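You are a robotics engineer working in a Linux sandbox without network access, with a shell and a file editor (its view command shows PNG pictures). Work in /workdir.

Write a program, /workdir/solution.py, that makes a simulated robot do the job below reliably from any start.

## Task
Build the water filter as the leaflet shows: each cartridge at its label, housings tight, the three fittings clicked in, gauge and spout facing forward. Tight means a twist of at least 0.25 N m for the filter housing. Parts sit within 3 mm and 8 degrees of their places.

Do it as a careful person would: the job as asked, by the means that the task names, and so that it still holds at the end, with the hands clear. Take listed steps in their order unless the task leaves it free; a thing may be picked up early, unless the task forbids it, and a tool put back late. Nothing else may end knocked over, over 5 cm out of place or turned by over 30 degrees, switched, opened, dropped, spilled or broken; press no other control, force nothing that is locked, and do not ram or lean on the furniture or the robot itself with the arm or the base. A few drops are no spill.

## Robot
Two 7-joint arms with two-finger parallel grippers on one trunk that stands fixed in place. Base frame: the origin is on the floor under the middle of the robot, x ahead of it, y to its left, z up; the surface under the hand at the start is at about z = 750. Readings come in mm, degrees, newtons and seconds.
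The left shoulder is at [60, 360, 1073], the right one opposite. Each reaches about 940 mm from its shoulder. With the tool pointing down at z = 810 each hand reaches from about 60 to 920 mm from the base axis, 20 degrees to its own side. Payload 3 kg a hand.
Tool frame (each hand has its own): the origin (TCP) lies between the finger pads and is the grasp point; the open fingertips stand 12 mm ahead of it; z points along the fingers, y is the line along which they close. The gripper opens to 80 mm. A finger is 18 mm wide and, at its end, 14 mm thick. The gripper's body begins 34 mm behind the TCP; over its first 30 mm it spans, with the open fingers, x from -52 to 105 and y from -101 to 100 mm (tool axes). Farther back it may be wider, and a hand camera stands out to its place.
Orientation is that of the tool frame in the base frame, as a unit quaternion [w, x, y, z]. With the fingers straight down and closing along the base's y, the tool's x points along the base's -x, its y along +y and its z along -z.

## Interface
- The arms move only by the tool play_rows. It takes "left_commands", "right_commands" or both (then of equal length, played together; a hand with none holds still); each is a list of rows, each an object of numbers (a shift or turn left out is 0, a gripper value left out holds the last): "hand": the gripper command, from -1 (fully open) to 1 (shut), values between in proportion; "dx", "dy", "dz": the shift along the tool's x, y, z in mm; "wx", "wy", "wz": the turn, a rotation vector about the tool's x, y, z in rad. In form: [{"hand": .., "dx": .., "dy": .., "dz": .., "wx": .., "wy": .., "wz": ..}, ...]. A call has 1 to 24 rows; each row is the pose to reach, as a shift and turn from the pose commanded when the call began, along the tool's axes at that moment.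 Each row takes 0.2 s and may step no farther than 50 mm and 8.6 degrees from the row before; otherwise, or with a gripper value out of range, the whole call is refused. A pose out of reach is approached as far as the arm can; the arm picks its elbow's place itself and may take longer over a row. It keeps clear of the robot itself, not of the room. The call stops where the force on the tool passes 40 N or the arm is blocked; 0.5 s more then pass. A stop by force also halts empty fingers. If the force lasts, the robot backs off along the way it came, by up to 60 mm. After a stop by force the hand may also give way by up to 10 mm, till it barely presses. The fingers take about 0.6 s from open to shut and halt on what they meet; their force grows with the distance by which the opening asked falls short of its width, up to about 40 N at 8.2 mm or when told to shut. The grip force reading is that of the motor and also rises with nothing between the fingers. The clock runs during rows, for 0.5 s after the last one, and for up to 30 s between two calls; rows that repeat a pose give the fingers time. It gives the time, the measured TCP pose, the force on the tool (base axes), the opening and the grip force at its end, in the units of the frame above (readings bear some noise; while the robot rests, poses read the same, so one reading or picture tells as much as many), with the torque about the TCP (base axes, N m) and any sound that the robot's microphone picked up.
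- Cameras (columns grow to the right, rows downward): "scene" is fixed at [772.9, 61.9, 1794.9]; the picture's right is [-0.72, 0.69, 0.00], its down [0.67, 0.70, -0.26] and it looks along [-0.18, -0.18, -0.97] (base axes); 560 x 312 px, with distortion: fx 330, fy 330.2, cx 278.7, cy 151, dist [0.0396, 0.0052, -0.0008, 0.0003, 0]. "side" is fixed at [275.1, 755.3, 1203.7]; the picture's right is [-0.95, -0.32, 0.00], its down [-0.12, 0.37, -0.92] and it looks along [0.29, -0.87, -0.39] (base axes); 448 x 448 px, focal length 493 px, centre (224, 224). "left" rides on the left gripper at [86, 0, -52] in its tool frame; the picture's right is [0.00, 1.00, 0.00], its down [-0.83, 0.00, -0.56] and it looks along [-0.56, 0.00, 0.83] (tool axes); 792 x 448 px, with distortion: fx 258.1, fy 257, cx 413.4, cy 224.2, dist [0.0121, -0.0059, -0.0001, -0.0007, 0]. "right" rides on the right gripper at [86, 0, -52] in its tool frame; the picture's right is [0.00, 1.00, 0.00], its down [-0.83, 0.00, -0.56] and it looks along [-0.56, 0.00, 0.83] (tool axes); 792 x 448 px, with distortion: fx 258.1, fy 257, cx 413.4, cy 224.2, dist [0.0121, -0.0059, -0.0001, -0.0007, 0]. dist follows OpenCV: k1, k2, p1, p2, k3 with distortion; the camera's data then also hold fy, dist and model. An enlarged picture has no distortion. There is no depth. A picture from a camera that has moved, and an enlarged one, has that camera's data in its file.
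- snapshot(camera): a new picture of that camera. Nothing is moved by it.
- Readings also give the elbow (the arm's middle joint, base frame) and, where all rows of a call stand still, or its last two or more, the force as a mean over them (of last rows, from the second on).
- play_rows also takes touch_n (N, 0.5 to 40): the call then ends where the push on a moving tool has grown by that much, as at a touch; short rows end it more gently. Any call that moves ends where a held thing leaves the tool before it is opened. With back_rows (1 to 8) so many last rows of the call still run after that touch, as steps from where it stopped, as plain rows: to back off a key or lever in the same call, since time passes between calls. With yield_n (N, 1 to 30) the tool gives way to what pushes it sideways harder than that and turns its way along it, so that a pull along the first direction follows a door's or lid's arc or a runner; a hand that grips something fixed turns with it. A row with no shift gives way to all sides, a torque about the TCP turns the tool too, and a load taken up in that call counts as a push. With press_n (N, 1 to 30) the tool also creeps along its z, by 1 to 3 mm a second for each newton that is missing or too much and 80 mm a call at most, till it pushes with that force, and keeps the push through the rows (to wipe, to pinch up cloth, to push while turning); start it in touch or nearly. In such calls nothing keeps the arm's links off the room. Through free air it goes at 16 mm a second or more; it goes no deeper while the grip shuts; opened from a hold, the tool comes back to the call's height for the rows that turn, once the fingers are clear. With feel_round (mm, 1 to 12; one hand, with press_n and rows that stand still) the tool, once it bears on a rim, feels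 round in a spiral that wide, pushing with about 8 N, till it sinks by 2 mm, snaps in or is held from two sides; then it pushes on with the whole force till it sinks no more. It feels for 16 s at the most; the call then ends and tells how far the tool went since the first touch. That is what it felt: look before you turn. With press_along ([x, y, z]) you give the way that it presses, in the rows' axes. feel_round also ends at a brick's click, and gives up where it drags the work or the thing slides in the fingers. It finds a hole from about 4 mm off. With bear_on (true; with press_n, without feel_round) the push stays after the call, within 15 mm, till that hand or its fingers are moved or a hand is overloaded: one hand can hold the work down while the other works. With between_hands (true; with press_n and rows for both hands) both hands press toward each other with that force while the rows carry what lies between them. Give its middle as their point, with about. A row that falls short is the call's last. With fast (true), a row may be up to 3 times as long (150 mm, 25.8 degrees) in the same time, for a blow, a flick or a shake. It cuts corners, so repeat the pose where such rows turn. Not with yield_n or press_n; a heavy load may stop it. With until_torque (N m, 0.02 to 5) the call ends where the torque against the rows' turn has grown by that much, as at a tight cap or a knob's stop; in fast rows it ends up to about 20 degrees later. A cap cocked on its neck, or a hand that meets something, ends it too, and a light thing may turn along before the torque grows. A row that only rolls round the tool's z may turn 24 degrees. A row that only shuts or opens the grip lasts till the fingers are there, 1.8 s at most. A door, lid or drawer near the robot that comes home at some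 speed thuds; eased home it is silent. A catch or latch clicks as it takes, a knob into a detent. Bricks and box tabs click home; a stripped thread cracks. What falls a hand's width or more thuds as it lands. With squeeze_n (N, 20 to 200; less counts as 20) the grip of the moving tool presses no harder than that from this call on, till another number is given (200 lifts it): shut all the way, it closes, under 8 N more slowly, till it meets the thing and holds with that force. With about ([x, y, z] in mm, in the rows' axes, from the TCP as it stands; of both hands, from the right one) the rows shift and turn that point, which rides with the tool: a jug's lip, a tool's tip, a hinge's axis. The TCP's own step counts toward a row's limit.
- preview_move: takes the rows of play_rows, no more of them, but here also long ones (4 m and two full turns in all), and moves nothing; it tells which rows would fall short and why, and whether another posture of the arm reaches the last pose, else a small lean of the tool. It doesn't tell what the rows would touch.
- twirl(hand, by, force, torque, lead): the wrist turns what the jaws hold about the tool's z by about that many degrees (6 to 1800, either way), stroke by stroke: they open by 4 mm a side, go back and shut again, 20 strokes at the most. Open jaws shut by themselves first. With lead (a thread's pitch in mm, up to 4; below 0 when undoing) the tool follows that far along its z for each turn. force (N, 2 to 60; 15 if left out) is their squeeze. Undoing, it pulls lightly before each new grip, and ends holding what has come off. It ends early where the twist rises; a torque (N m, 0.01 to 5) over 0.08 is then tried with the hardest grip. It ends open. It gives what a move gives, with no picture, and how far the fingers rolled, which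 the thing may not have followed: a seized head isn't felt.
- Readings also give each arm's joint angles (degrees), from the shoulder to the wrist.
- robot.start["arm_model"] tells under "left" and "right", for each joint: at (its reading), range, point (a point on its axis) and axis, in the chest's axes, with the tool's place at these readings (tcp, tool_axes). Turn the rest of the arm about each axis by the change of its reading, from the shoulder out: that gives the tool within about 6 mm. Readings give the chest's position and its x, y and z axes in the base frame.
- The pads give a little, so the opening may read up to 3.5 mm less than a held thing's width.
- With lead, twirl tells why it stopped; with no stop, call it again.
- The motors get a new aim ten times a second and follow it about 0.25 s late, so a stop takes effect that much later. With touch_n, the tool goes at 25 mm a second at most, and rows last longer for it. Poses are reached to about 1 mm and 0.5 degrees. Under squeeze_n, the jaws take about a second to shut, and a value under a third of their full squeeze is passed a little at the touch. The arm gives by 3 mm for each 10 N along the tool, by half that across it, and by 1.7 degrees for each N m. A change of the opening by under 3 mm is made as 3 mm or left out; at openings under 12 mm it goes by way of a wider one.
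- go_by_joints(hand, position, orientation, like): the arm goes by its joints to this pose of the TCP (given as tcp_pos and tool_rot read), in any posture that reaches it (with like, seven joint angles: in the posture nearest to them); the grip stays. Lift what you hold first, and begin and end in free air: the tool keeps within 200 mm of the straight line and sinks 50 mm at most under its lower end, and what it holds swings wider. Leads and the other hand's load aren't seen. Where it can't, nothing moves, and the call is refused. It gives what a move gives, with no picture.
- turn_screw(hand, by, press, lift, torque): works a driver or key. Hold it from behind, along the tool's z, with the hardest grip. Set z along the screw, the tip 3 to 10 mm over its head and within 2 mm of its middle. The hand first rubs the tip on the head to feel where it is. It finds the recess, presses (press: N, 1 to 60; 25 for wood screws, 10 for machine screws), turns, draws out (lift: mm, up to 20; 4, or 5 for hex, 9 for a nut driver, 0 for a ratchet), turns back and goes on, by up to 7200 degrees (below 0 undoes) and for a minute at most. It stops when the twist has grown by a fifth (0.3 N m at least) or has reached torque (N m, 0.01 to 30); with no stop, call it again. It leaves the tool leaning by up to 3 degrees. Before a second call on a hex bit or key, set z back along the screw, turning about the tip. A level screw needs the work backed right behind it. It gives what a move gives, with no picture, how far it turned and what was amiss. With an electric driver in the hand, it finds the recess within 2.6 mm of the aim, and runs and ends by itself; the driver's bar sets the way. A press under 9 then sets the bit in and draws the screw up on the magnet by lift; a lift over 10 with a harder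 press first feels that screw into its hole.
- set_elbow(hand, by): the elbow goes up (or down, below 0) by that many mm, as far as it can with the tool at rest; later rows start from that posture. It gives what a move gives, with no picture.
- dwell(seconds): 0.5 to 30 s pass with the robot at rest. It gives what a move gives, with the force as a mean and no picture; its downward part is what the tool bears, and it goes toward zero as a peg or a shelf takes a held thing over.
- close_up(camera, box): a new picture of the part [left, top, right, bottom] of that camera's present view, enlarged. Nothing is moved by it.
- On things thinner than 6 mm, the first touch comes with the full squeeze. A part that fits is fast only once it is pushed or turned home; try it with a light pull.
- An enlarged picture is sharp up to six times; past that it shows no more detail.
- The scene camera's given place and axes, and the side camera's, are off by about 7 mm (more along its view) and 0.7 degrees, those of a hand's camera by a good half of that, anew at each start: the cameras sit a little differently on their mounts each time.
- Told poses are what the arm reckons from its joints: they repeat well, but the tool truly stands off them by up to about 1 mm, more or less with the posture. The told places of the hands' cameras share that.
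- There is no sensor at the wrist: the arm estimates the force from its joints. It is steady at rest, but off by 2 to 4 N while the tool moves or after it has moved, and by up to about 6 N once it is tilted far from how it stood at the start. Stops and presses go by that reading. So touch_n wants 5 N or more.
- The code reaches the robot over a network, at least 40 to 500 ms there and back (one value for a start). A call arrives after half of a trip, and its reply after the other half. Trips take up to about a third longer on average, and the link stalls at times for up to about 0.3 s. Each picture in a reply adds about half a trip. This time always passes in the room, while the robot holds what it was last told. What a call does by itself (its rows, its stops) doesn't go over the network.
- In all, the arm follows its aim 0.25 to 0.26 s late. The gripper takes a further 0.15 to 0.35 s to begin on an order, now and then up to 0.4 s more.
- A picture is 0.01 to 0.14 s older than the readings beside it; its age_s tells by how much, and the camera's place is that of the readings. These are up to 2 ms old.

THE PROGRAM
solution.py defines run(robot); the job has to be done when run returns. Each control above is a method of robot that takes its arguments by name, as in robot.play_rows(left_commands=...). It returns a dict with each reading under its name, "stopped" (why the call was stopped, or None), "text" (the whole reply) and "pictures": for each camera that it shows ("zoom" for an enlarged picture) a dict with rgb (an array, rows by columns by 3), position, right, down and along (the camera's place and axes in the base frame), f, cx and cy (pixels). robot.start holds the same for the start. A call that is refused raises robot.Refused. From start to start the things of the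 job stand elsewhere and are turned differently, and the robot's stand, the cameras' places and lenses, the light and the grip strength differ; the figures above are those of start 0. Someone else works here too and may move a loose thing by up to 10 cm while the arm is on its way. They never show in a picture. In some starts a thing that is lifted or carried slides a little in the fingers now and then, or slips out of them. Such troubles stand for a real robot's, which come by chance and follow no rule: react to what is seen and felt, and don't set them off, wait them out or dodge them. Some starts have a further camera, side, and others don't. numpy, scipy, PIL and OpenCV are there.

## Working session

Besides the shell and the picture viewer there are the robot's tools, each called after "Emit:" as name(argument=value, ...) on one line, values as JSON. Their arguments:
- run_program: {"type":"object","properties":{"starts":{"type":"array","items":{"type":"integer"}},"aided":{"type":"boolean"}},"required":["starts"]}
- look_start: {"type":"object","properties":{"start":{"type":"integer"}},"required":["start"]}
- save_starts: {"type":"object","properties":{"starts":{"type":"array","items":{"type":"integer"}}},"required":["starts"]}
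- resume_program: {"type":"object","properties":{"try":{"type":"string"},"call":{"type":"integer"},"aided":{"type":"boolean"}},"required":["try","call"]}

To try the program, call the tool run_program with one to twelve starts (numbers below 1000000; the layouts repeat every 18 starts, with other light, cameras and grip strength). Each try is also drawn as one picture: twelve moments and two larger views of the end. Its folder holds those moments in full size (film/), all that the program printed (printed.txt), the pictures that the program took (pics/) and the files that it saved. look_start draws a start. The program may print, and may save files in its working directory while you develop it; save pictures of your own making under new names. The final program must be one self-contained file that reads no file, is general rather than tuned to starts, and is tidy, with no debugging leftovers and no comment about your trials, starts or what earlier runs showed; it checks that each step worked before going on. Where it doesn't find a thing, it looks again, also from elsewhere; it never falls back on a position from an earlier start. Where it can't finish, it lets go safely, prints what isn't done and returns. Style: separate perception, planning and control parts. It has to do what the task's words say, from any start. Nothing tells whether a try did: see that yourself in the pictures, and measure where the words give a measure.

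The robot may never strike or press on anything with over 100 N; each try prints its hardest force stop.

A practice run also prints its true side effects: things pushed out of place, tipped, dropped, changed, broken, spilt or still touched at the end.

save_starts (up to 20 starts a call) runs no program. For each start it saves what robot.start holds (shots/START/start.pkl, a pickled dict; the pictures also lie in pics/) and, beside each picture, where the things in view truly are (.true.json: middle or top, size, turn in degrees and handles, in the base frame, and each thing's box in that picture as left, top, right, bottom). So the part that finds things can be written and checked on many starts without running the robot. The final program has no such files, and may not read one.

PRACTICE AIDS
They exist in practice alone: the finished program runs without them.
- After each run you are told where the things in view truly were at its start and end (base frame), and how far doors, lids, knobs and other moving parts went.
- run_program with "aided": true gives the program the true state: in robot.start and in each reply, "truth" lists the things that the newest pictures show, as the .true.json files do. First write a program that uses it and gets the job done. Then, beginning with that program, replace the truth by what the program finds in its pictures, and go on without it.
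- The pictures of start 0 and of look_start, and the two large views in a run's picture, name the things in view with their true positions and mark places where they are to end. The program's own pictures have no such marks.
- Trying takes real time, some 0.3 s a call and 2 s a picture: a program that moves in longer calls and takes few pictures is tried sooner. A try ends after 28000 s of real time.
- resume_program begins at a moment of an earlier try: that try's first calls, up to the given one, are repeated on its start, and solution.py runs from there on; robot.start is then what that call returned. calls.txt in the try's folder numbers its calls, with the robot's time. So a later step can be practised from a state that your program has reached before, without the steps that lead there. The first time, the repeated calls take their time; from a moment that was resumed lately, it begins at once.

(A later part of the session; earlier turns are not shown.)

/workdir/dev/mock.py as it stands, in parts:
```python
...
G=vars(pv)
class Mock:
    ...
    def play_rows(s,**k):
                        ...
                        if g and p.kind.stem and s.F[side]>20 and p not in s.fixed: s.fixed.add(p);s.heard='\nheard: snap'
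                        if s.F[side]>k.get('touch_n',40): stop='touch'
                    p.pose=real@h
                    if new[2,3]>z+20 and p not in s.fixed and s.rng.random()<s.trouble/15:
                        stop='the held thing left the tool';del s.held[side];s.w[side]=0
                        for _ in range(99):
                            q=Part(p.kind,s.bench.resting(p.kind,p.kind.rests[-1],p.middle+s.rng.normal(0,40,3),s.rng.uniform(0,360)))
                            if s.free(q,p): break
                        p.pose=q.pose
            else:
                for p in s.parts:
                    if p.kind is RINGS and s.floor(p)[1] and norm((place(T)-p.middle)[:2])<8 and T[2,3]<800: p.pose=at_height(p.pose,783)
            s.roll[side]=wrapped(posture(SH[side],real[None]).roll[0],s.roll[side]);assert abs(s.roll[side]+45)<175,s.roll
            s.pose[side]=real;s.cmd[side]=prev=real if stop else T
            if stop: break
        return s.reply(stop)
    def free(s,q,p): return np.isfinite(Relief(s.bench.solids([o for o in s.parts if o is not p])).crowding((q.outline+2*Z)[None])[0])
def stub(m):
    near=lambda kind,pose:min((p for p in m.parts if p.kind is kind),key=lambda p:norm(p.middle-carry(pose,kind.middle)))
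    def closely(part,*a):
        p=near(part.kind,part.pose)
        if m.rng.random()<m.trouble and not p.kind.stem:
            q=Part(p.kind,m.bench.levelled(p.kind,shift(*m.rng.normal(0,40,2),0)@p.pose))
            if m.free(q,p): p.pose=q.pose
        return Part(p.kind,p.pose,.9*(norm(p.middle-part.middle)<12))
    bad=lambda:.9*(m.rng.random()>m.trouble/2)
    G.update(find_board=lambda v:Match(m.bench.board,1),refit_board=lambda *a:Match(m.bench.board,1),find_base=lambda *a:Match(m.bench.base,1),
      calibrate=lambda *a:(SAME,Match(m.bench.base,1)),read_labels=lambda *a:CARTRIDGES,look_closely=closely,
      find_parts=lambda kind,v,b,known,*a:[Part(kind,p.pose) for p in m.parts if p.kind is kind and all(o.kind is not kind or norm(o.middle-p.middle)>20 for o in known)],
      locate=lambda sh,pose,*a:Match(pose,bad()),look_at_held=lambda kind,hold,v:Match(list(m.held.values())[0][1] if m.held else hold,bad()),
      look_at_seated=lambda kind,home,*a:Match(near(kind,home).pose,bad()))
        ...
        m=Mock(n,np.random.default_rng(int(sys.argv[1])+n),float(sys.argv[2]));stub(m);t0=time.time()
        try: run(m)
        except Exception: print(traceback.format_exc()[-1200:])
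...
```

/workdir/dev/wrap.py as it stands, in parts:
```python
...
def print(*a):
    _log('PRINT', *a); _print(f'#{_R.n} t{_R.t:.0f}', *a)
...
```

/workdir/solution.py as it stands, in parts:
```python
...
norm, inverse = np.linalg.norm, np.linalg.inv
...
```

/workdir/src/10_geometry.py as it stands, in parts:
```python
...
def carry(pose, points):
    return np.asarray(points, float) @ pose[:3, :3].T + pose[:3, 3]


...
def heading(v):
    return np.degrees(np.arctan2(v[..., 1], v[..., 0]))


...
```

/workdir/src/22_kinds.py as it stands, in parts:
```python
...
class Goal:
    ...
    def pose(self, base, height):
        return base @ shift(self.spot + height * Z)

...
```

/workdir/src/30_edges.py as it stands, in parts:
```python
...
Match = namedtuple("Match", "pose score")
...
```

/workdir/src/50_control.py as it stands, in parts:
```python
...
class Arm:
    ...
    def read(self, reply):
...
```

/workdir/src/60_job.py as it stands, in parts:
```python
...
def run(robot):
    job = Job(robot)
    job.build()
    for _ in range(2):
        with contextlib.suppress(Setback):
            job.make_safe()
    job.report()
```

```bash
cd /workdir/dev; python - <<'E'
s=open('mock.py').read()
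s=s.replace("Match(list(m.held.values())[0][1] if m.held else hold,bad())","Match(hold,bad())")
s=s.replace("p.pose=q.pose\n            else:","p.pose=q.pose;print('   dropped',p.kind.name,carry(inverse(s.bench.board),p.middle),heading(p.pose[:3,2]).round(),s.free(q,p))\n            else:")
s=s.replace("        try: run(m)","        G['MOST_SETBACKS']=8\n        try: run(m)")
open('mock.py','w').write(s)
E
(timeout 550 python mock.py 0 0 0 1 4 > /tmp/m0.txt 2>&1 &) ; timeout 550 python mock.py 0 0.08 2 6 12 | uniq -c; cat /tmp/m0.txt
```

```text
      1    dropped cap [  1.01 104.88  32.  ] 0.0 True
      1 Setback: a part slipped out of the fingers.
      1    dropped housing [ -30.56 -318.     27.5 ] -141.0 True
      1 Setback: a part slipped out of the fingers.
      1    dropped housing [ -80.06 -344.04   27.5 ] -2.0 True
      1 Setback: a part slipped out of the fingers.
      1    dropped housing [  -8.19 -280.66   27.5 ] 168.0 True
      1 Setback: a part slipped out of the fingers.
      1 Setback: the housing is not seen in the fingers.
      1    dropped housing [150.08 -33.62  27.5 ] -81.0 True
      1 Setback: a part slipped out of the fingers.
      3 Setback: no housing is seen where a hand can take it.
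      1 Not done: housing, gauge, connector, spout.
      1 2 t1015 calls410 pics128 cpu141 [1090, 1090] 0
      1    dropped mineral [-35.6  -18.31  20.  ] -83.0 True
      1 Setback: a part slipped out of the fingers.
      1 Setback: the carbon is not where it was.
      1    dropped sediment [185.98  92.23  15.  ] -88.0 True
      1 Setback: a part slipped out of the fingers.
      6 Setback: no mineral is seen where a hand can take it.
      1 Not done: mineral, sediment, cap, cap, cap, housing, housing, housing, gauge, connector, spout.
      1 6 t383 calls156 pics83 cpu18 [] 0
      1    dropped ring [-161.96   34.4     2.  ] 0.0 True
      1 Setback: a part slipped out of the fingers.
      1 Setback: the base is not where it was.
      1 Setback: the housing is not where it was.
      1    dropped housing [ 106.04 -134.47   53.5 ] -163.0 True
      1 Setback: a part slipped out of the fingers.
      5 Setback: no housing is seen where a hand can take it.
      1 Not done: housing, gauge, connector, spout.
      1 12 t798 calls324 pics123 cpu33 [1090, 1090] 0
The water filter is built.
0 t987 calls404 pics98 cpu88 [1090, 1090, 1090] 3
The water filter is built.
1 t841 calls354 pics88 cpu28 [1090, 1090, 1090] 3
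The water filter is built.
4 t1003 calls389 pics94 cpu49 [1090, 1090, 1090] 3
```

```bash
cd /workdir/dev; cat p3.py
```

```text
from pv import *
cal=pickle.load(open('cal.pkl','rb')); ims=[]; out={}
for s in STARTS:
    D=load(s); t=time.time()
    sv=[]
    for side in('left','right'):
        p,q=D['start_tool'][side]; T=shift(p); T[:3,:3]=Rotation.from_quat([*q[1:],q[0]]).as_matrix()
        sv.append(View(D['start'][side],T))
    b=find_board(sv); B=find_base(sv,b.pose)
    print(s,'board',place(b.pose)-D['board'],round(heading(b.pose[:3,0]),1),round(b.score,2),'base',place(B.pose)-D['board']-[66,0,26],round(heading(B.pose[:3,0]),1),round(B.score,2),round(time.time()-t,1))
    views=[View(v['pic'],v['tool'],cal[s,v['side']][0]) for v in D['views'] if v['tag']=='survey']
    bench=Bench(shift(D['board']),cal[s,'left'][1]); known=[]; t=time.time()
    for k in KINDS:
        ps=find_parts(k,views,bench,known); known+=ps[:k.count]
        print('  ',k.name[:4],*[f"{p.score:.2f}/{norm(cmp(D,p)[1]):.0f}mm"+("" if p.upright or k is not HOUSINGS else f"/h{heading(p.pose[:3,2]):.0f}v{cmp(D,p)[0]['yaw']:.0f}") for p in ps[:k.count]],'|',*[f'{p.score:.2f}' for p in ps[k.count:k.count+1]],end=';')
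    print(' t',round(time.time()-t,1),[k.name[0] for k in read_labels(views,bench.base)])
    out[s]=[(p.kind.name,p.pose) for p in known]
pickle.dump(out,open('survey.pkl','wb'))
```

```bash
cd /workdir/dev; timeout 550 python p3.py 2>&1 | cut -c1-420; cd ..; python dev/build.py setbacks=4 tmax=1500; wc solution.py
```

```text
18 board [-0.21 -4.05  0.  ] -0.1 0.67 base [ 3.1  -3.92  0.  ] -0.0 0.66 6.2
   ring 0.71/2mm 0.69/2mm 0.69/3mm |;   cap 0.82/2mm 0.80/2mm 0.79/1mm |;   conn 0.70/2mm | 0.33;   mine 0.68/2mm |;   hous 0.53/2mm/h-131v-133 0.52/1mm/h94v-90 0.51/1mm/h81v81 |;   gaug 0.50/2mm |;   carb 0.79/1mm |;   sedi 0.50/1mm |;   spou 0.66/1mm | 0.44; t 17.3 ['s', 'c', 'm']
20 board [ 3.29 -0.8   0.  ] 0.1 0.68 base [4.72 0.07 0.  ] 0.1 0.63 5.7
   ring 0.68/2mm 0.68/2mm 0.67/1mm |;   cap 0.82/2mm 0.81/2mm 0.81/2mm |;   conn 0.57/1mm |;   mine 0.66/1mm |;   hous 0.62/2mm 0.61/2mm/h-145v-145 0.57/5mm/h-169v-169 |;   gaug 0.70/1mm |;   carb 0.70/1mm |;   sedi 0.44/1mm |;   spou 0.62/3mm |; t 16.3 ['s', 'c', 'm']
21 board [ 9.89 -2.09  0.  ] 1.1 0.72 base [-0.1  -1.42  0.  ] 0.4 0.68 5.7
   ring 0.74/2mm 0.73/2mm 0.72/3mm |;   cap 0.86/2mm 0.85/2mm 0.83/1mm |;   conn 0.71/1mm |;   mine 0.73/1mm |;   hous 0.68/2mm/h-85v-87 0.63/2mm/h21v21 0.54/2mm |;   gaug 0.73/2mm |;   carb 0.83/1mm |;   sedi 0.55/2mm |;   spou 0.63/2mm | 0.33; t 16.7 ['s', 'c', 'm']
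22 board [5.02 5.58 0.  ] 0.0 0.51 base [-3.27  5.94  0.  ] 0.3 0.61 5.5
   ring 0.75/1mm 0.75/1mm 0.74/2mm |;   cap 0.84/1mm 0.84/1mm 0.81/1mm |;   conn 0.72/1mm | 0.34;   mine 0.74/1mm |;   hous 0.53/1mm 0.50/1mm 0.50/1mm/h-26v-27 |;   gaug 0.59/3mm |;   carb 0.79/1mm |;   sedi 0.46/1mm |;   spou 0.64/1mm | 0.43; t 16.6 ['s', 'c', 'm']
23 board [3.47 0.65 0.  ] -0.6 0.62 base [1.56 0.58 0.  ] 0.1 0.6 5.2
   ring 0.76/1mm 0.74/1mm 0.73/2mm |;   cap 0.83/1mm 0.82/2mm 0.81/2mm |;   conn 0.72/2mm | 0.34;   mine 0.71/2mm |;   hous 0.68/3mm/h-63v-65 0.54/1mm 0.45/0mm/h39v41 |;   gaug 0.66/1mm |;   carb 0.76/1mm |;   sedi 0.52/2mm |;   spou 0.64/1mm | 0.45; t 17.3 ['s', 'c', 'm']
25 board [-0.61  1.54  0.  ] 0.2 0.73 base [-2.94  0.37  0.  ] -0.6 0.67 5.2
   ring 0.67/1mm 0.66/1mm 0.66/1mm |;   cap 0.79/1mm 0.78/1mm 0.67/1mm |;   conn 0.66/2mm |;   mine 0.67/2mm |;   hous 0.69/3mm/h-47v-47 0.65/3mm 0.62/3mm |;   gaug 0.53/2mm |;   carb 0.75/1mm |;   sedi 0.48/3mm |;   spou 0.64/1mm | 0.37; t 17.2 ['s', 'c', 'm']
28 board [-4.74 -0.59  0.  ] -0.1 0.71 base [-5.63 -2.38  0.  ] 0.5 0.56 5.3
   ring 0.70/1mm 0.70/1mm 0.60/1mm |;   cap 0.85/2mm 0.79/1mm 0.63/1mm |;   conn 0.71/2mm | 0.36;   mine 0.69/2mm |;   hous 0.57/3mm 0.56/2mm 0.47/2mm/h-134v-133 |;   gaug 0.62/2mm |;   carb 0.74/1mm |;   sedi 0.50/1mm | 0.33;   spou 0.65/2mm | 0.49; t 16.8 ['s', 'c', 'm']
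33 board [1.8  2.26 0.  ] 0.2 0.62 base [ 4.18 -0.32  0.  ] 0.3 0.77 5.6
   ring 0.74/3mm 0.73/3mm 0.50/1mm |;   cap 0.85/2mm 0.85/3mm 0.84/2mm |;   conn 0.62/6mm |;   mine 0.72/1mm |;   hous 0.59/8mm/h18v-163 0.56/2mm 0.53/2mm/h180v180 |;   gaug 0.53/3mm |;   carb 0.80/2mm |;   sedi 0.55/2mm | 0.35;   spou 0.54/3mm | 0.46; t 17.1 ['s', 'c', 'm']
 1999 11775 97630 solution.py
```

Emit:
run_program(starts=[36,37,38,39,40,41,42,43,44,45,47,48], aided=true)

```text
start 36: the program ran to its end; ended at 968 s after 491 calls; force stops 0; side effects: none; picture: runs/022_start36/film.png
truly, at the start (base frame, mm): sealing ring middle [495.0, 50.0, 765.0], turned -90.0 degrees; sediment cartridge middle [777.0, 129.0, 791.0], turned -172.0 degrees; end cap middle [625.0, 260.0, 761.0], turned -90.0 degrees; sealing ring middle [495.0, -35.0, 765.0], turned -90.0 degrees; carbon cartridge middle [630.0, 180.0, 793.0], turned -90.0 degrees; end cap middle [545.0, 265.0, 761.0], turned -90.0 degrees; sealing ring middle [495.0, -120.0, 765.0], turned -90.0 degrees; mineral cartridge middle [710.0, 260.0, 793.0], turned -90.0 degrees; end cap middle [545.0, 180.0, 761.0], turned -90.0 degrees; filter housing middle [713.0, -259.0, 783.0], turned -133.0 degrees; filter housing middle [710.0, -372.0, 782.0], turned -90.0 degrees; filter housing middle [569.0, -325.0, 783.0], turned 81.0 degrees; hose connector middle [462.0, 178.0, 763.0], turned -89.0 degrees; pressure gauge middle [480.0, 251.0, 763.0], turned 67.0 degrees; spout middle [492.0, -270.0, 815.0], turned -90.0 degrees; red hot water paddle middle [954.0, 150.0, 950.0], turned to -0.0 degrees (shut 0.0, open 20.0)
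truly, at the end (base frame, mm): sealing ring middle [658.0, 50.0, 783.0], turned -81.0 degrees; sediment cartridge middle [657.0, 50.0, 833.0], turned 167.0 degrees; end cap middle [656.0, -35.0, 868.0], turned -131.0 degrees; sealing ring middle [657.0, -36.0, 783.0], turned -79.0 degrees; carbon cartridge middle [657.0, -35.0, 833.0], turned -106.0 degrees; end cap middle [656.0, 50.0, 868.0], turned -130.0 degrees; sealing ring middle [657.0, -119.0, 783.0], turned -103.0 degrees; mineral cartridge middle [657.0, -120.0, 833.0], turned -121.0 degrees; end cap middle [656.0, -121.0, 868.0], turned -83.0 degrees; filter housing middle [713.0, -259.0, 783.0], turned -133.0 degrees; filter housing middle [657.0, -35.0, 833.0], turned -68.0 degrees; filter housing middle [657.0, 50.0, 833.0], turned -69.0 degrees; hose connector middle [462.0, 178.0, 763.0], turned -89.0 degrees; pressure gauge middle [480.0, 251.0, 763.0], turned 67.0 degrees; spout middle [492.0, -270.0, 815.0], turned -90.0 degrees; spray bottle trigger middle [680.0, -658.0, 975.0], turned to -0.0 degrees (shut 0.0, open 20.0)
truly, parts that move: red hot water paddle turns from 0 (shut) to 20 (open) degrees: -0 at the start, -0 to -0 on the way, -0 at the end; spray bottle trigger turns from 0 (shut) to 20 (open) degrees: -0 at the start, -0 to -0 on the way, -0 at the end
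#435 t808 Setback: the housing is not where it was.
#453 t854 Setback: the housing is not where it was.
#466 t870 Setback: no housing is seen where a hand can take it.
#478 t906 Setback: no housing is seen where a hand can take it.
#490 t942 Setback: no housing is seen where a hand can take it.
#491 t968 Not done: housing, gauge, connector, spout.
calls 491 pics 100 t 968 cpu 206

start 37: the program ran to its end; ended at 1505 s after 697 calls; force stops 0; side effects: none; picture: runs/022_start37/film.png
truly, at the start (base frame, mm): sealing ring middle [495.0, 0.0, 765.0], turned -90.0 degrees; sediment cartridge middle [840.0, 94.0, 788.0], turned -134.0 degrees; end cap middle [640.0, 207.0, 761.0], turned 28.0 degrees; sealing ring middle [495.0, -85.0, 765.0], turned -90.0 degrees; carbon cartridge middle [630.0, 130.0, 793.0], turned -90.0 degrees; end cap middle [530.0, 201.0, 761.0], turned 41.0 degrees; sealing ring middle [495.0, -170.0, 765.0], turned -90.0 degrees; mineral cartridge middle [726.0, 221.0, 793.0], turned 45.0 degrees; end cap middle [545.0, 130.0, 761.0], turned -90.0 degrees; filter housing middle [700.0, -300.0, 802.0], turned -90.0 degrees; filter housing middle [700.0, -385.0, 802.0], turned -90.0 degrees; filter housing middle [620.0, -342.0, 802.0], turned -90.0 degrees; hose connector middle [442.0, 109.0, 763.0], turned -84.0 degrees; pressure gauge middle [455.0, 192.0, 763.0], turned -96.0 degrees; spout middle [493.0, -320.0, 815.0], turned -90.0 degrees; red hot water paddle middle [954.0, 101.0, 950.0], turned to -0.0 degrees (shut 0.0, open 20.0)
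truly, at the end (base frame, mm): sealing ring middle [658.0, -1.0, 783.0], turned -80.0 degrees; sediment cartridge middle [657.0, 0.0, 833.0], turned -165.0 degrees; end cap middle [657.0, -85.0, 868.0], turned -2.0 degrees; sealing ring middle [658.0, -85.0, 783.0], turned -105.0 degrees; carbon cartridge middle [657.0, -85.0, 833.0], turned -109.0 degrees; end cap middle [657.0, 1.0, 868.0], turned 22.0 degrees; sealing ring middle [658.0, -170.0, 783.0], turned -90.0 degrees; mineral cartridge middle [658.0, -169.0, 833.0], turned 66.0 degrees; end cap middle [658.0, -170.0, 868.0], turned -130.0 degrees; filter housing middle [658.0, 0.0, 833.0], turned -97.0 degrees; filter housing middle [658.0, -85.0, 833.0], turned -49.0 degrees; filter housing middle [658.0, -170.0, 833.0], turned -59.0 degrees; hose connector middle [529.0, 188.0, 763.0], turned -176.0 degrees; pressure gauge middle [678.0, 55.0, 813.0], turned -91.0 degrees; spout middle [493.0, -320.0, 815.0], turned -90.0 degrees; spray bottle trigger middle [681.0, -707.0, 975.0], turned to -0.0 degrees (shut 0.0, open 20.0)
truly, parts that move: red hot water paddle turns from 0 (shut) to 20 (open) degrees: -0 at the start, -0 to -0 on the way, -0 at the end; spray bottle trigger turns from 0 (shut) to 20 (open) degrees: -0 at the start, -0 to -0 on the way, -0 at the end
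#346 t642 Setback: no housing is seen where a hand can take it.
#510 t1010 Setback: the left arm fell short of its aim.
#571 t1170 Setback: the connector does not go into its place.
#630 t1325 Setback: the connector does not go into its place.
#688 t1485 Setback: the connector does not go into its place.
#697 t1505 Not done: connector, spout.
calls 697 pics 132 t 1505 cpu 176

start 38: the program ran to its end; ended at 1214 s after 509 calls; force stops 0; side effects: none; picture: runs/022_start38/film.png
truly, at the start (base frame, mm): sealing ring middle [595.0, 50.0, 765.0], turned -90.0 degrees; sediment cartridge middle [871.0, 126.0, 791.0], turned 124.0 degrees; end cap middle [725.0, 260.0, 761.0], turned -90.0 degrees; sealing ring middle [595.0, -35.0, 765.0], turned -90.0 degrees; carbon cartridge middle [730.0, 180.0, 793.0], turned -90.0 degrees; end cap middle [645.0, 265.0, 761.0], turned -90.0 degrees; sealing ring middle [595.0, -120.0, 765.0], turned -90.0 degrees; mineral cartridge middle [810.0, 260.0, 793.0], turned -90.0 degrees; end cap middle [645.0, 180.0, 761.0], turned -90.0 degrees; filter housing middle [800.0, -250.0, 802.0], turned -90.0 degrees; filter housing middle [795.0, -356.0, 783.0], turned -169.0 degrees; filter housing middle [681.0, -310.0, 783.0], turned -145.0 degrees; hose connector middle [554.0, 262.0, 763.0], turned -34.0 degrees; pressure gauge middle [565.0, 220.0, 787.0], turned -90.0 degrees; spout middle [592.0, -270.0, 815.0], turned -90.0 degrees; filter kit board middle [690.0, -35.0, 759.0], turned -90.0 degrees
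truly, at the end (base frame, mm): sealing ring middle [757.0, 51.0, 783.0], turned -80.0 degrees; sediment cartridge middle [757.0, 50.0, 833.0], turned 83.0 degrees; end cap middle [756.0, -34.0, 868.0], turned -169.0 degrees; sealing ring middle [757.0, -34.0, 783.0], turned -100.0 degrees; carbon cartridge middle [757.0, -34.0, 833.0], turned -80.0 degrees; end cap middle [757.0, 51.0, 868.0], turned -130.0 degrees; sealing ring middle [758.0, -119.0, 783.0], turned -98.0 degrees; mineral cartridge middle [757.0, -119.0, 833.0], turned -60.0 degrees; end cap middle [757.0, -119.0, 868.0], turned -36.0 degrees; filter housing middle [757.0, 51.0, 833.0], turned -30.0 degrees; filter housing middle [798.0, -356.0, 783.0], turned -170.0 degrees; filter housing middle [757.0, -34.0, 833.0], turned -80.0 degrees; hose connector middle [554.0, 262.0, 763.0], turned -34.0 degrees; pressure gauge middle [565.0, 220.0, 787.0], turned -90.0 degrees; spout middle [593.0, -270.0, 815.0], turned -90.0 degrees
truly, parts that move: red hot water paddle turns from 0 (shut) to 20 (open) degrees: -0 at the start, -0 to -0 on the way, -0 at the end; spray bottle trigger turns from 0 (shut) to 20 (open) degrees: -0 at the start, -0 to -0 on the way, -0 at the end
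#176 t368 Setback: the fingers did not close on the cap.
#417 t947 Setback: the housing is not seen in the fingers.
#448 t1034 Setback: the right arm fell short of its aim.
#472 t1110 Setback: the housing is not seen in the fingers.
#501 t1194 Setback: the housing is not seen in the fingers.
#509 t1214 Not done: housing, gauge, connector, spout.
calls 509 pics 107 t 1214 cpu 213

start 39: the program ran to its end; ended at 943 s after 450 calls; force stops 0; side effects: none; picture: runs/022_start39/film.png
truly, at the start (base frame, mm): sealing ring middle [495.0, 150.0, 765.0], turned -90.0 degrees; sediment cartridge middle [750.0, 221.0, 793.0], turned 136.0 degrees; end cap middle [632.0, 370.0, 761.0], turned 87.0 degrees; sealing ring middle [495.0, 65.0, 765.0], turned -90.0 degrees; carbon cartridge middle [630.0, 280.0, 793.0], turned -90.0 degrees; end cap middle [560.0, 354.0, 761.0], turned -30.0 degrees; sealing ring middle [495.0, -20.0, 765.0], turned -90.0 degrees; mineral cartridge middle [710.0, 360.0, 793.0], turned -90.0 degrees; end cap middle [544.0, 220.0, 761.0], turned -170.0 degrees; filter housing middle [700.0, -150.0, 802.0], turned -90.0 degrees; filter housing middle [730.0, -232.0, 783.0], turned -87.0 degrees; filter housing middle [584.0, -190.0, 783.0], turned 21.0 degrees; hose connector middle [568.0, 292.0, 763.0], turned 11.0 degrees; pressure gauge middle [465.0, 320.0, 787.0], turned -90.0 degrees; spout middle [492.0, -170.0, 815.0], turned -90.0 degrees; filter kit board middle [590.0, 65.0, 759.0], turned -90.0 degrees
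truly, at the end (base frame, mm): sealing ring middle [658.0, -21.0, 783.0], turned -38.0 degrees; sediment cartridge middle [657.0, 150.0, 833.0], turned 105.0 degrees; end cap middle [657.0, -20.0, 868.0], turned 48.0 degrees; sealing ring middle [657.0, 150.0, 783.0], turned -78.0 degrees; carbon cartridge middle [657.0, 65.0, 833.0], turned -130.0 degrees; end cap middle [656.0, 65.0, 868.0], turned -139.0 degrees; sealing ring middle [658.0, 64.0, 783.0], turned -76.0 degrees; mineral cartridge middle [657.0, -20.0, 833.0], turned -117.0 degrees; end cap middle [657.0, 150.0, 868.0], turned 152.0 degrees; filter housing middle [657.0, 150.0, 833.0], turned -119.0 degrees; filter housing middle [730.0, -232.0, 783.0], turned -87.0 degrees; filter housing middle [592.0, -239.0, 802.0], turned 15.0 degrees; hose connector middle [568.0, 292.0, 763.0], turned 11.0 degrees; pressure gauge middle [465.0, 320.0, 787.0], turned -90.0 degrees; spout middle [493.0, -170.0, 815.0], turned -90.0 degrees; spray bottle trigger middle [680.0, -558.0, 975.0], turned to -0.0 degrees (shut 0.0, open 20.0)
truly, parts that move: spray bottle trigger turns from 0 (shut) to 20 (open) degrees: -0 at the start, -0 to -0 on the way, -0 at the end; red hot water paddle turns from 0 (shut) to 20 (open) degrees: -0 at the start, -0 to -0 on the way, -0 at the end
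#240 t441 Setback: the right arm fell short of its aim.
#353 t706 Setback: the housing is not seen in the fingers.
#382 t779 Setback: the housing is not seen in the fingers.
#412 t854 Setback: the housing is not seen in the fingers.
#441 t926 Setback: the housing is not seen in the fingers.
#450 t942 Not done: housing, housing, gauge, connector, spout.
calls 450 pics 104 t 942 cpu 185

start 40: the program ran to its end; ended at 1120 s after 541 calls; force stops 0; side effects: none; picture: runs/022_start40/film.png
truly, at the start (base frame, mm): sealing ring middle [645.0, 100.0, 765.0], turned -90.0 degrees; sediment cartridge middle [922.0, 216.0, 791.0], turned 156.0 degrees; end cap middle [775.0, 310.0, 761.0], turned -90.0 degrees; sealing ring middle [645.0, 15.0, 765.0], turned -90.0 degrees; carbon cartridge middle [780.0, 230.0, 793.0], turned -90.0 degrees; end cap middle [695.0, 315.0, 761.0], turned -90.0 degrees; sealing ring middle [645.0, -70.0, 765.0], turned -90.0 degrees; mineral cartridge middle [860.0, 310.0, 793.0], turned -90.0 degrees; end cap middle [695.0, 230.0, 761.0], turned -90.0 degrees; filter housing middle [850.0, -200.0, 802.0], turned -90.0 degrees; filter housing middle [854.0, -271.0, 783.0], turned -27.0 degrees; filter housing middle [770.0, -242.0, 802.0], turned -90.0 degrees; hose connector middle [613.0, 217.0, 763.0], turned 82.0 degrees; pressure gauge middle [634.0, 322.0, 763.0], turned 78.0 degrees; spout middle [642.0, -220.0, 815.0], turned -90.0 degrees; filter kit board middle [740.0, 15.0, 759.0], turned -90.0 degrees
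truly, at the end (base frame, mm): sealing ring middle [807.0, 100.0, 783.0], turned -32.0 degrees; sediment cartridge middle [807.0, 100.0, 833.0], turned 86.0 degrees; end cap middle [807.0, -70.0, 868.0], turned -80.0 degrees; sealing ring middle [807.0, 15.0, 783.0], turned -58.0 degrees; carbon cartridge middle [807.0, 15.0, 833.0], turned -120.0 degrees; end cap middle [807.0, 100.0, 868.0], turned 140.0 degrees; sealing ring middle [807.0, -70.0, 783.0], turned -30.0 degrees; mineral cartridge middle [807.0, -70.0, 833.0], turned -59.0 degrees; end cap middle [806.0, 14.0, 868.0], turned -161.0 degrees; filter housing middle [807.0, 14.0, 833.0], turned -159.0 degrees; filter housing middle [851.0, -272.0, 783.0], turned 53.0 degrees; filter housing middle [807.0, 99.0, 833.0], turned -99.0 degrees; hose connector middle [614.0, 216.0, 763.0], turned 82.0 degrees; pressure gauge middle [634.0, 322.0, 763.0], turned 78.0 degrees; spout middle [643.0, -220.0, 815.0], turned -90.0 degrees
truly, parts that move: red hot water paddle turns from 0 (shut) to 20 (open) degrees: -0 at the start, -0 to -0 on the way, -0 at the end
#316 t591 Setback: the right arm fell short of its aim.
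#344 t664 Setback: the right arm fell short of its aim.
#466 t931 Setback: the housing is not seen in the fingers.
#500 t1018 Setback: the housing is not seen in the fingers.
#533 t1102 Setback: the housing is not seen in the fingers.
#541 t1120 Not done: housing, gauge, connector, spout.
calls 541 pics 108 t 1120 cpu 185

start 41: the program ran to its end; ended at 1500 s after 728 calls; force stops 1, the hardest at 40 N; side effects: none; picture: runs/022_start41/film.png
truly, at the start (base frame, mm): sealing ring middle [595.0, 50.0, 765.0], turned -90.0 degrees; sediment cartridge middle [840.0, 144.0, 793.0], turned 147.0 degrees; end cap middle [725.0, 260.0, 761.0], turned -90.0 degrees; sealing ring middle [595.0, -35.0, 765.0], turned -90.0 degrees; carbon cartridge middle [730.0, 180.0, 793.0], turned -90.0 degrees; end cap middle [645.0, 265.0, 761.0], turned -90.0 degrees; sealing ring middle [595.0, -120.0, 765.0], turned -90.0 degrees; mineral cartridge middle [810.0, 260.0, 793.0], turned -90.0 degrees; end cap middle [609.0, 134.0, 761.0], turned -140.0 degrees; filter housing middle [817.0, -258.0, 783.0], turned -65.0 degrees; filter housing middle [800.0, -335.0, 802.0], turned -90.0 degrees; filter housing middle [702.0, -316.0, 783.0], turned 41.0 degrees; hose connector middle [597.0, 203.0, 763.0], turned -80.0 degrees; pressure gauge middle [558.0, 255.0, 763.0], turned -102.0 degrees; spout middle [592.0, -270.0, 815.0], turned -90.0 degrees; filter kit board middle [690.0, -35.0, 759.0], turned -90.0 degrees
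truly, at the end (base frame, mm): sealing ring middle [758.0, 50.0, 783.0], turned -89.0 degrees; sediment cartridge middle [758.0, 50.0, 833.0], turned 118.0 degrees; end cap middle [757.0, -35.0, 868.0], turned -168.0 degrees; sealing ring middle [759.0, -35.0, 783.0], turned -104.0 degrees; carbon cartridge middle [757.0, -35.0, 833.0], turned -78.0 degrees; end cap middle [757.0, 50.0, 868.0], turned -150.0 degrees; sealing ring middle [758.0, -120.0, 783.0], turned -92.0 degrees; mineral cartridge middle [757.0, -120.0, 833.0], turned -60.0 degrees; end cap middle [758.0, -120.0, 868.0], turned -134.0 degrees; filter housing middle [758.0, -120.0, 833.0], turned -89.0 degrees; filter housing middle [758.0, 50.0, 833.0], turned -48.0 degrees; filter housing middle [758.0, -35.0, 833.0], turned -73.0 degrees; hose connector middle [615.0, 264.0, 763.0], turned -179.0 degrees; pressure gauge middle [778.0, 105.0, 813.0], turned -91.0 degrees; spout middle [593.0, -270.0, 815.0], turned -90.0 degrees; filter kit board middle [690.0, -35.0, 759.0], turned -90.0 degrees
truly, parts that move: red hot water paddle turns from 0 (shut) to 20 (open) degrees: -0 at the start, -0 to -0 on the way, -0 at the end
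#515 t1002 Setback: the fingers did not close on the gauge.
#633 t1274 Setback: the connector does not go into its place.
#691 t1414 Setback: the connector does not go into its place.
#728 t1500 dev stop
calls 728 pics 130 t 1500 cpu 179

start 42: the program ran to its end; ended at 491 s after 166 calls; force stops 1, the hardest at 40 N; side effects: none; picture: runs/022_start42/film.png
truly, at the start (base frame, mm): sealing ring middle [645.0, 150.0, 765.0], turned -90.0 degrees; sediment cartridge middle [886.0, 238.0, 793.0], turned 3.0 degrees; end cap middle [791.0, 353.0, 761.0], turned 103.0 degrees; sealing ring middle [645.0, 65.0, 765.0], turned -90.0 degrees; carbon cartridge middle [780.0, 280.0, 793.0], turned -90.0 degrees; end cap middle [695.0, 365.0, 761.0], turned -90.0 degrees; sealing ring middle [645.0, -20.0, 765.0], turned -90.0 degrees; mineral cartridge middle [860.0, 360.0, 793.0], turned -90.0 degrees; end cap middle [695.0, 280.0, 761.0], turned -90.0 degrees; filter housing middle [850.0, -150.0, 802.0], turned -90.0 degrees; filter housing middle [850.0, -235.0, 802.0], turned -90.0 degrees; filter housing middle [770.0, -192.0, 802.0], turned -90.0 degrees; hose connector middle [627.0, 215.0, 763.0], turned -94.0 degrees; pressure gauge middle [615.0, 320.0, 787.0], turned -90.0 degrees; spout middle [642.0, -170.0, 815.0], turned -90.0 degrees; filter kit board middle [740.0, 65.0, 759.0], turned -90.0 degrees
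truly, at the end (base frame, mm): sealing ring middle [724.0, 131.0, 776.0], turned -107.0 degrees; sediment cartridge middle [886.0, 238.0, 793.0], turned 3.0 degrees; end cap middle [791.0, 353.0, 761.0], turned 103.0 degrees; sealing ring middle [808.0, 150.0, 783.0], turned -143.0 degrees; carbon cartridge middle [780.0, 280.0, 793.0], turned -90.0 degrees; end cap middle [695.0, 365.0, 761.0], turned -90.0 degrees; sealing ring middle [808.0, 65.0, 783.0], turned -7.0 degrees; mineral cartridge middle [860.0, 360.0, 793.0], turned -90.0 degrees; end cap middle [695.0, 280.0, 761.0], turned -90.0 degrees; filter housing middle [850.0, -150.0, 802.0], turned -90.0 degrees; filter housing middle [850.0, -235.0, 802.0], turned -90.0 degrees; filter housing middle [770.0, -192.0, 802.0], turned -90.0 degrees; hose connector middle [627.0, 215.0, 763.0], turned -94.0 degrees; pressure gauge middle [615.0, 320.0, 787.0], turned -90.0 degrees; spout middle [643.0, -170.0, 815.0], turned -90.0 degrees; spray bottle trigger middle [830.0, -558.0, 975.0], turned to -0.0 degrees (shut 0.0, open 20.0)
truly, parts that move: red hot water paddle turns from 0 (shut) to 20 (open) degrees: -0 at the start, -0 to -0 on the way, -0 at the end; spray bottle trigger turns from 0 (shut) to 20 (open) degrees: -0 at the start, -0 to -0 on the way, -0 at the end
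#46 t129 Setback: the ring is not seen in the fingers.
#114 t293 Setback: the left arm fell short of its aim.
#140 t377 Setback: no ring is seen where a hand can take it.
#153 t402 Setback: no ring is seen where a hand can take it.
#165 t456 Setback: no ring is seen where a hand can take it.
#166 t491 Not done: ring, mineral, carbon, sediment, cap, cap, cap, housing, housing, housing, gauge, connector, spout.
calls 166 pics 52 t 491 cpu 175

start 43: the program ran to its end; ended at 1541 s after 736 calls; force stops 0; side effects: none; picture: runs/022_start43/film.png
truly, at the start (base frame, mm): sealing ring middle [495.0, 100.0, 765.0], turned -90.0 degrees; sediment cartridge middle [860.0, 197.0, 788.0], turned -163.0 degrees; end cap middle [641.0, 283.0, 761.0], turned -58.0 degrees; sealing ring middle [495.0, 15.0, 765.0], turned -90.0 degrees; carbon cartridge middle [613.0, 213.0, 793.0], turned 92.0 degrees; end cap middle [545.0, 315.0, 761.0], turned -90.0 degrees; sealing ring middle [495.0, -70.0, 765.0], turned -90.0 degrees; mineral cartridge middle [710.0, 310.0, 793.0], turned -90.0 degrees; end cap middle [535.0, 244.0, 761.0], turned 43.0 degrees; filter housing middle [700.0, -200.0, 802.0], turned -90.0 degrees; filter housing middle [700.0, -285.0, 802.0], turned -90.0 degrees; filter housing middle [600.0, -269.0, 783.0], turned -47.0 degrees; hose connector middle [494.0, 154.0, 763.0], turned -106.0 degrees; pressure gauge middle [429.0, 290.0, 763.0], turned 14.0 degrees; spout middle [492.0, -220.0, 815.0], turned -90.0 degrees; red hot water paddle middle [954.0, 200.0, 950.0], turned to -0.0 degrees (shut 0.0, open 20.0)
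truly, at the end (base frame, mm): sealing ring middle [658.0, -70.0, 783.0], turned -51.0 degrees; sediment cartridge middle [658.0, 101.0, 833.0], turned 147.0 degrees; end cap middle [658.0, -69.0, 868.0], turned -57.0 degrees; sealing ring middle [658.0, 100.0, 783.0], turned -70.0 degrees; carbon cartridge middle [658.0, 15.0, 833.0], turned 77.0 degrees; end cap middle [658.0, 101.0, 868.0], turned -139.0 degrees; sealing ring middle [659.0, 15.0, 783.0], turned -94.0 degrees; mineral cartridge middle [658.0, -69.0, 833.0], turned -130.0 degrees; end cap middle [657.0, 15.0, 868.0], turned 62.0 degrees; filter housing middle [658.0, 100.0, 833.0], turned -9.0 degrees; filter housing middle [658.0, 15.0, 833.0], turned -60.0 degrees; filter housing middle [658.0, -70.0, 833.0], turned -70.0 degrees; hose connector middle [712.0, 316.0, 763.0], turned 172.0 degrees; pressure gauge middle [678.0, 155.0, 813.0], turned -90.0 degrees; spout middle [493.0, -220.0, 815.0], turned -90.0 degrees; spray bottle trigger middle [680.0, -608.0, 975.0], turned to -0.0 degrees (shut 0.0, open 20.0)
truly, parts that move: red hot water paddle turns from 0 (shut) to 20 (open) degrees: -0 at the start, -0 to -0 on the way, -0 at the end; spray bottle trigger turns from 0 (shut) to 20 (open) degrees: -0 at the start, -0 to -0 on the way, -0 at the end
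#236 t443 Setback: the fingers met something beside the housing.
#611 t1215 Setback: the connector does not go into its place.
#670 t1367 Setback: the connector does not go into its place.
#727 t1519 Setback: the connector does not go into its place.
#736 t1541 dev stop
calls 736 pics 132 t 1541 cpu 165

start 44: the program ran to its end; ended at 1475 s after 739 calls; force stops 0; side effects: filter inlet is still touched; picture: runs/022_start44/film.png
truly, at the start (base frame, mm): sealing ring middle [595.0, 150.0, 765.0], turned -90.0 degrees; sediment cartridge middle [874.0, 263.0, 791.0], turned 127.0 degrees; end cap middle [744.0, 362.0, 761.0], turned 119.0 degrees; sealing ring middle [595.0, 65.0, 765.0], turned -90.0 degrees; carbon cartridge middle [716.0, 291.0, 793.0], turned -9.0 degrees; end cap middle [645.0, 365.0, 761.0], turned -90.0 degrees; sealing ring middle [595.0, -20.0, 765.0], turned -90.0 degrees; mineral cartridge middle [810.0, 360.0, 793.0], turned -90.0 degrees; end cap middle [645.0, 280.0, 761.0], turned -90.0 degrees; filter housing middle [800.0, -150.0, 802.0], turned -90.0 degrees; filter housing middle [800.0, -235.0, 802.0], turned -90.0 degrees; filter housing middle [678.0, -206.0, 783.0], turned 113.0 degrees; hose connector middle [627.0, 203.0, 763.0], turned -9.0 degrees; pressure gauge middle [592.0, 311.0, 763.0], turned -25.0 degrees; spout middle [592.0, -170.0, 815.0], turned -90.0 degrees; filter kit board middle [690.0, 65.0, 759.0], turned -90.0 degrees
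truly, at the end (base frame, mm): sealing ring middle [757.0, 150.0, 783.0], turned -89.0 degrees; sediment cartridge middle [757.0, 150.0, 833.0], turned 81.0 degrees; end cap middle [757.0, -21.0, 868.0], turned 79.0 degrees; sealing ring middle [758.0, 64.0, 783.0], turned -74.0 degrees; carbon cartridge middle [758.0, 65.0, 833.0], turned -35.0 degrees; end cap middle [757.0, 149.0, 868.0], turned -129.0 degrees; sealing ring middle [758.0, -20.0, 783.0], turned -87.0 degrees; mineral cartridge middle [757.0, -20.0, 833.0], turned -120.0 degrees; end cap middle [757.0, 64.0, 868.0], turned -92.0 degrees; filter housing middle [757.0, 65.0, 833.0], turned -88.0 degrees; filter housing middle [757.0, 150.0, 833.0], turned -117.0 degrees; filter housing middle [758.0, -20.0, 833.0], turned -67.0 degrees; hose connector middle [611.0, -11.0, 871.0], turned 134.0 degrees; pressure gauge middle [777.0, 205.0, 813.0], turned -89.0 degrees; spout middle [593.0, -170.0, 815.0], turned -90.0 degrees; filter kit board middle [690.0, 65.0, 759.0], turned -90.0 degrees
truly, parts that move: spray bottle trigger turns from 0 (shut) to 20 (open) degrees: -0 at the start, -0 to -0 on the way, -0 at the end; red hot water paddle turns from 0 (shut) to 20 (open) degrees: -0 at the start, -0 to -0 on the way, -0 at the end
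#561 t1066 Setback: the connector does not go into its place.
#617 t1201 Setback: the connector does not go into its place.
#697 t1378 Setback: the connector does not go into its place.
#732 t1461 Setback: the left arm fell short of its aim.
#735 t1471 Setback: the left arm fell short of its aim.
#739 t1474 Not done: connector, spout.
calls 739 pics 132 t 1474 cpu 155

start 45: the program ran to its end; ended at 1511 s after 737 calls; force stops 0; side effects: none; picture: runs/022_start45/film.png
truly, at the start (base frame, mm): sealing ring middle [545.0, 100.0, 765.0], turned -90.0 degrees; sediment cartridge middle [822.0, 248.0, 791.0], turned 177.0 degrees; end cap middle [566.0, 219.0, 761.0], turned 128.0 degrees; sealing ring middle [545.0, 15.0, 765.0], turned -90.0 degrees; carbon cartridge middle [680.0, 230.0, 793.0], turned -90.0 degrees; end cap middle [595.0, 315.0, 761.0], turned -90.0 degrees; sealing ring middle [545.0, -70.0, 765.0], turned -90.0 degrees; mineral cartridge middle [760.0, 310.0, 793.0], turned -90.0 degrees; end cap middle [489.0, 201.0, 761.0], turned -154.0 degrees; filter housing middle [750.0, -200.0, 802.0], turned -90.0 degrees; filter housing middle [750.0, -285.0, 802.0], turned -90.0 degrees; filter housing middle [670.0, -242.0, 802.0], turned -90.0 degrees; hose connector middle [548.0, -148.0, 763.0], turned 34.0 degrees; pressure gauge middle [480.0, 266.0, 763.0], turned 28.0 degrees; spout middle [542.0, -220.0, 815.0], turned -90.0 degrees; filter base middle [691.0, 15.0, 783.0], turned -90.0 degrees
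truly, at the end (base frame, mm): sealing ring middle [708.0, 99.0, 783.0], turned -79.0 degrees; sediment cartridge middle [708.0, 100.0, 833.0], turned 153.0 degrees; end cap middle [708.0, -71.0, 868.0], turned 88.0 degrees; sealing ring middle [709.0, 14.0, 783.0], turned -80.0 degrees; carbon cartridge middle [708.0, 14.0, 833.0], turned -120.0 degrees; end cap middle [708.0, 14.0, 868.0], turned -140.0 degrees; sealing ring middle [709.0, -71.0, 783.0], turned -97.0 degrees; mineral cartridge middle [708.0, -71.0, 833.0], turned -121.0 degrees; end cap middle [708.0, 99.0, 868.0], turned -143.0 degrees; filter housing middle [708.0, 99.0, 833.0], turned -108.0 degrees; filter housing middle [708.0, -71.0, 833.0], turned -70.0 degrees; filter housing middle [708.0, 14.0, 833.0], turned -69.0 degrees; hose connector middle [716.0, -211.0, 763.0], turned -1.0 degrees; pressure gauge middle [728.0, 154.0, 813.0], turned -91.0 degrees; spout middle [543.0, -220.0, 815.0], turned -90.0 degrees; leaflet middle [920.0, -225.0, 883.0], turned -90.0 degrees
truly, parts that move: red hot water paddle turns from 0 (shut) to 20 (open) degrees: -0 at the start, -0 to -0 on the way, -0 at the end; spray bottle trigger turns from 0 (shut) to 20 (open) degrees: -0 at the start, -0 to -0 on the way, -0 at the end
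#349 t650 Setback: the housing is not seen in the fingers.
#556 t1079 Setback: the connector does not go into its place.
#614 t1226 Setback: the connector does not go into its place.
#681 t1382 Setback: the connector does not go into its place.
#737 t1511 dev stop
calls 737 pics 140 t 1511 cpu 175

start 47: the program ran to its end; ended at 1541 s after 762 calls; force stops 0; side effects: none; picture: runs/022_start47/film.png
truly, at the start (base frame, mm): sealing ring middle [495.0, 100.0, 765.0], turned -90.0 degrees; sediment cartridge middle [776.0, 194.0, 791.0], turned 78.0 degrees; end cap middle [625.0, 310.0, 761.0], turned -90.0 degrees; sealing ring middle [495.0, 15.0, 765.0], turned -90.0 degrees; carbon cartridge middle [630.0, 230.0, 793.0], turned -90.0 degrees; end cap middle [547.0, 299.0, 761.0], turned 132.0 degrees; sealing ring middle [495.0, -70.0, 765.0], turned -90.0 degrees; mineral cartridge middle [710.0, 310.0, 793.0], turned -90.0 degrees; end cap middle [545.0, 230.0, 761.0], turned -90.0 degrees; filter housing middle [700.0, -200.0, 802.0], turned -90.0 degrees; filter housing middle [727.0, -319.0, 782.0], turned -1.0 degrees; filter housing middle [559.0, -277.0, 783.0], turned -91.0 degrees; hose connector middle [541.0, 170.0, 763.0], turned 101.0 degrees; pressure gauge middle [465.0, 270.0, 787.0], turned -90.0 degrees; spout middle [492.0, -220.0, 815.0], turned -90.0 degrees; leaflet middle [870.0, -225.0, 883.0], turned -90.0 degrees
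truly, at the end (base frame, mm): sealing ring middle [658.0, -72.0, 783.0], turned -62.0 degrees; sediment cartridge middle [658.0, 98.0, 833.0], turned 48.0 degrees; end cap middle [657.0, -72.0, 868.0], turned -130.0 degrees; sealing ring middle [659.0, 98.0, 783.0], turned -71.0 degrees; carbon cartridge middle [658.0, 13.0, 833.0], turned -120.0 degrees; end cap middle [658.0, 98.0, 868.0], turned 103.0 degrees; sealing ring middle [658.0, 14.0, 783.0], turned -97.0 degrees; mineral cartridge middle [658.0, -71.0, 833.0], turned -130.0 degrees; end cap middle [657.0, 13.0, 868.0], turned -80.0 degrees; filter housing middle [659.0, 98.0, 833.0], turned -31.0 degrees; filter housing middle [658.0, -72.0, 833.0], turned -70.0 degrees; filter housing middle [658.0, 13.0, 833.0], turned -87.0 degrees; hose connector middle [616.0, 323.0, 763.0], turned 9.0 degrees; pressure gauge middle [679.0, 153.0, 813.0], turned -90.0 degrees; spout middle [493.0, -221.0, 815.0], turned -90.0 degrees; spray bottle trigger middle [680.0, -608.0, 975.0], turned to -0.0 degrees (shut 0.0, open 20.0)
truly, parts that move: spray bottle trigger turns from 0 (shut) to 20 (open) degrees: -0 at the start, -0 to -0 on the way, -0 at the end; red hot water paddle turns from 0 (shut) to 20 (open) degrees: -0 at the start, -0 to -0 on the way, -0 at the end
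#555 t1042 Setback: the connector does not go into its place.
#631 t1210 Setback: the connector does not go into its place.
#686 t1356 Setback: the connector does not go into its place.
#753 t1520 Setback: the connector does not go into its place.
#762 t1541 dev stop
calls 762 pics 134 t 1541 cpu 153

start 48: the program ran to its end; ended at 1348 s after 651 calls; force stops 0; side effects: none; picture: runs/022_start48/film.png
truly, at the start (base frame, mm): sealing ring middle [595.0, 150.0, 765.0], turned -90.0 degrees; sediment cartridge middle [905.0, 286.0, 788.0], turned 30.0 degrees; end cap middle [732.0, 370.0, 761.0], turned 0.0 degrees; sealing ring middle [595.0, 65.0, 765.0], turned -90.0 degrees; carbon cartridge middle [742.0, 294.0, 793.0], turned 118.0 degrees; end cap middle [645.0, 365.0, 761.0], turned -90.0 degrees; sealing ring middle [595.0, -20.0, 765.0], turned -90.0 degrees; mineral cartridge middle [810.0, 360.0, 793.0], turned -90.0 degrees; end cap middle [645.0, 280.0, 761.0], turned -90.0 degrees; filter housing middle [800.0, -150.0, 802.0], turned -90.0 degrees; filter housing middle [800.0, -235.0, 802.0], turned -90.0 degrees; filter housing middle [709.0, -213.0, 783.0], turned 145.0 degrees; hose connector middle [662.0, 221.0, 763.0], turned -48.0 degrees; pressure gauge middle [565.0, 320.0, 787.0], turned -90.0 degrees; spout middle [593.0, -170.0, 815.0], turned -90.0 degrees; filter kit board middle [690.0, 65.0, 759.0], turned -90.0 degrees
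truly, at the end (base frame, mm): sealing ring middle [758.0, 150.0, 783.0], turned -89.0 degrees; sediment cartridge middle [758.0, 150.0, 833.0], turned -10.0 degrees; end cap middle [757.0, -20.0, 868.0], turned -69.0 degrees; sealing ring middle [758.0, 64.0, 783.0], turned -85.0 degrees; carbon cartridge middle [757.0, 65.0, 833.0], turned 88.0 degrees; end cap middle [757.0, 150.0, 868.0], turned -130.0 degrees; sealing ring middle [758.0, -20.0, 783.0], turned -83.0 degrees; mineral cartridge middle [758.0, -20.0, 833.0], turned -50.0 degrees; end cap middle [757.0, 65.0, 868.0], turned -77.0 degrees; filter housing middle [758.0, 65.0, 833.0], turned -45.0 degrees; filter housing middle [758.0, 150.0, 833.0], turned -107.0 degrees; filter housing middle [757.0, -20.0, 833.0], turned 95.0 degrees; hose connector middle [724.0, 206.0, 805.0], turned 123.0 degrees; pressure gauge middle [778.0, 205.0, 813.0], turned -91.0 degrees; spout middle [627.0, -194.0, 767.0], turned 100.0 degrees
truly, parts that move: red hot water paddle turns from 0 (shut) to 20 (open) degrees: -0 at the start, -0 to -0 on the way, -0 at the end; spray bottle trigger turns from 0 (shut) to 20 (open) degrees: -0 at the start, -0 to -0 on the way, -0 at the end
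#152 t290 Setback: no sediment is seen where a hand can take it.
#306 t612 Setback: the fingers did not close on the housing.
#383 t806 Setback: a part slipped out of the fingers.
#625 t1291 Setback: the spout does not go into its place.
#649 t1340 Setback: the spout is not where it was.
#651 t1348 Not done: spout.
calls 651 pics 119 t 1348 cpu 186
```

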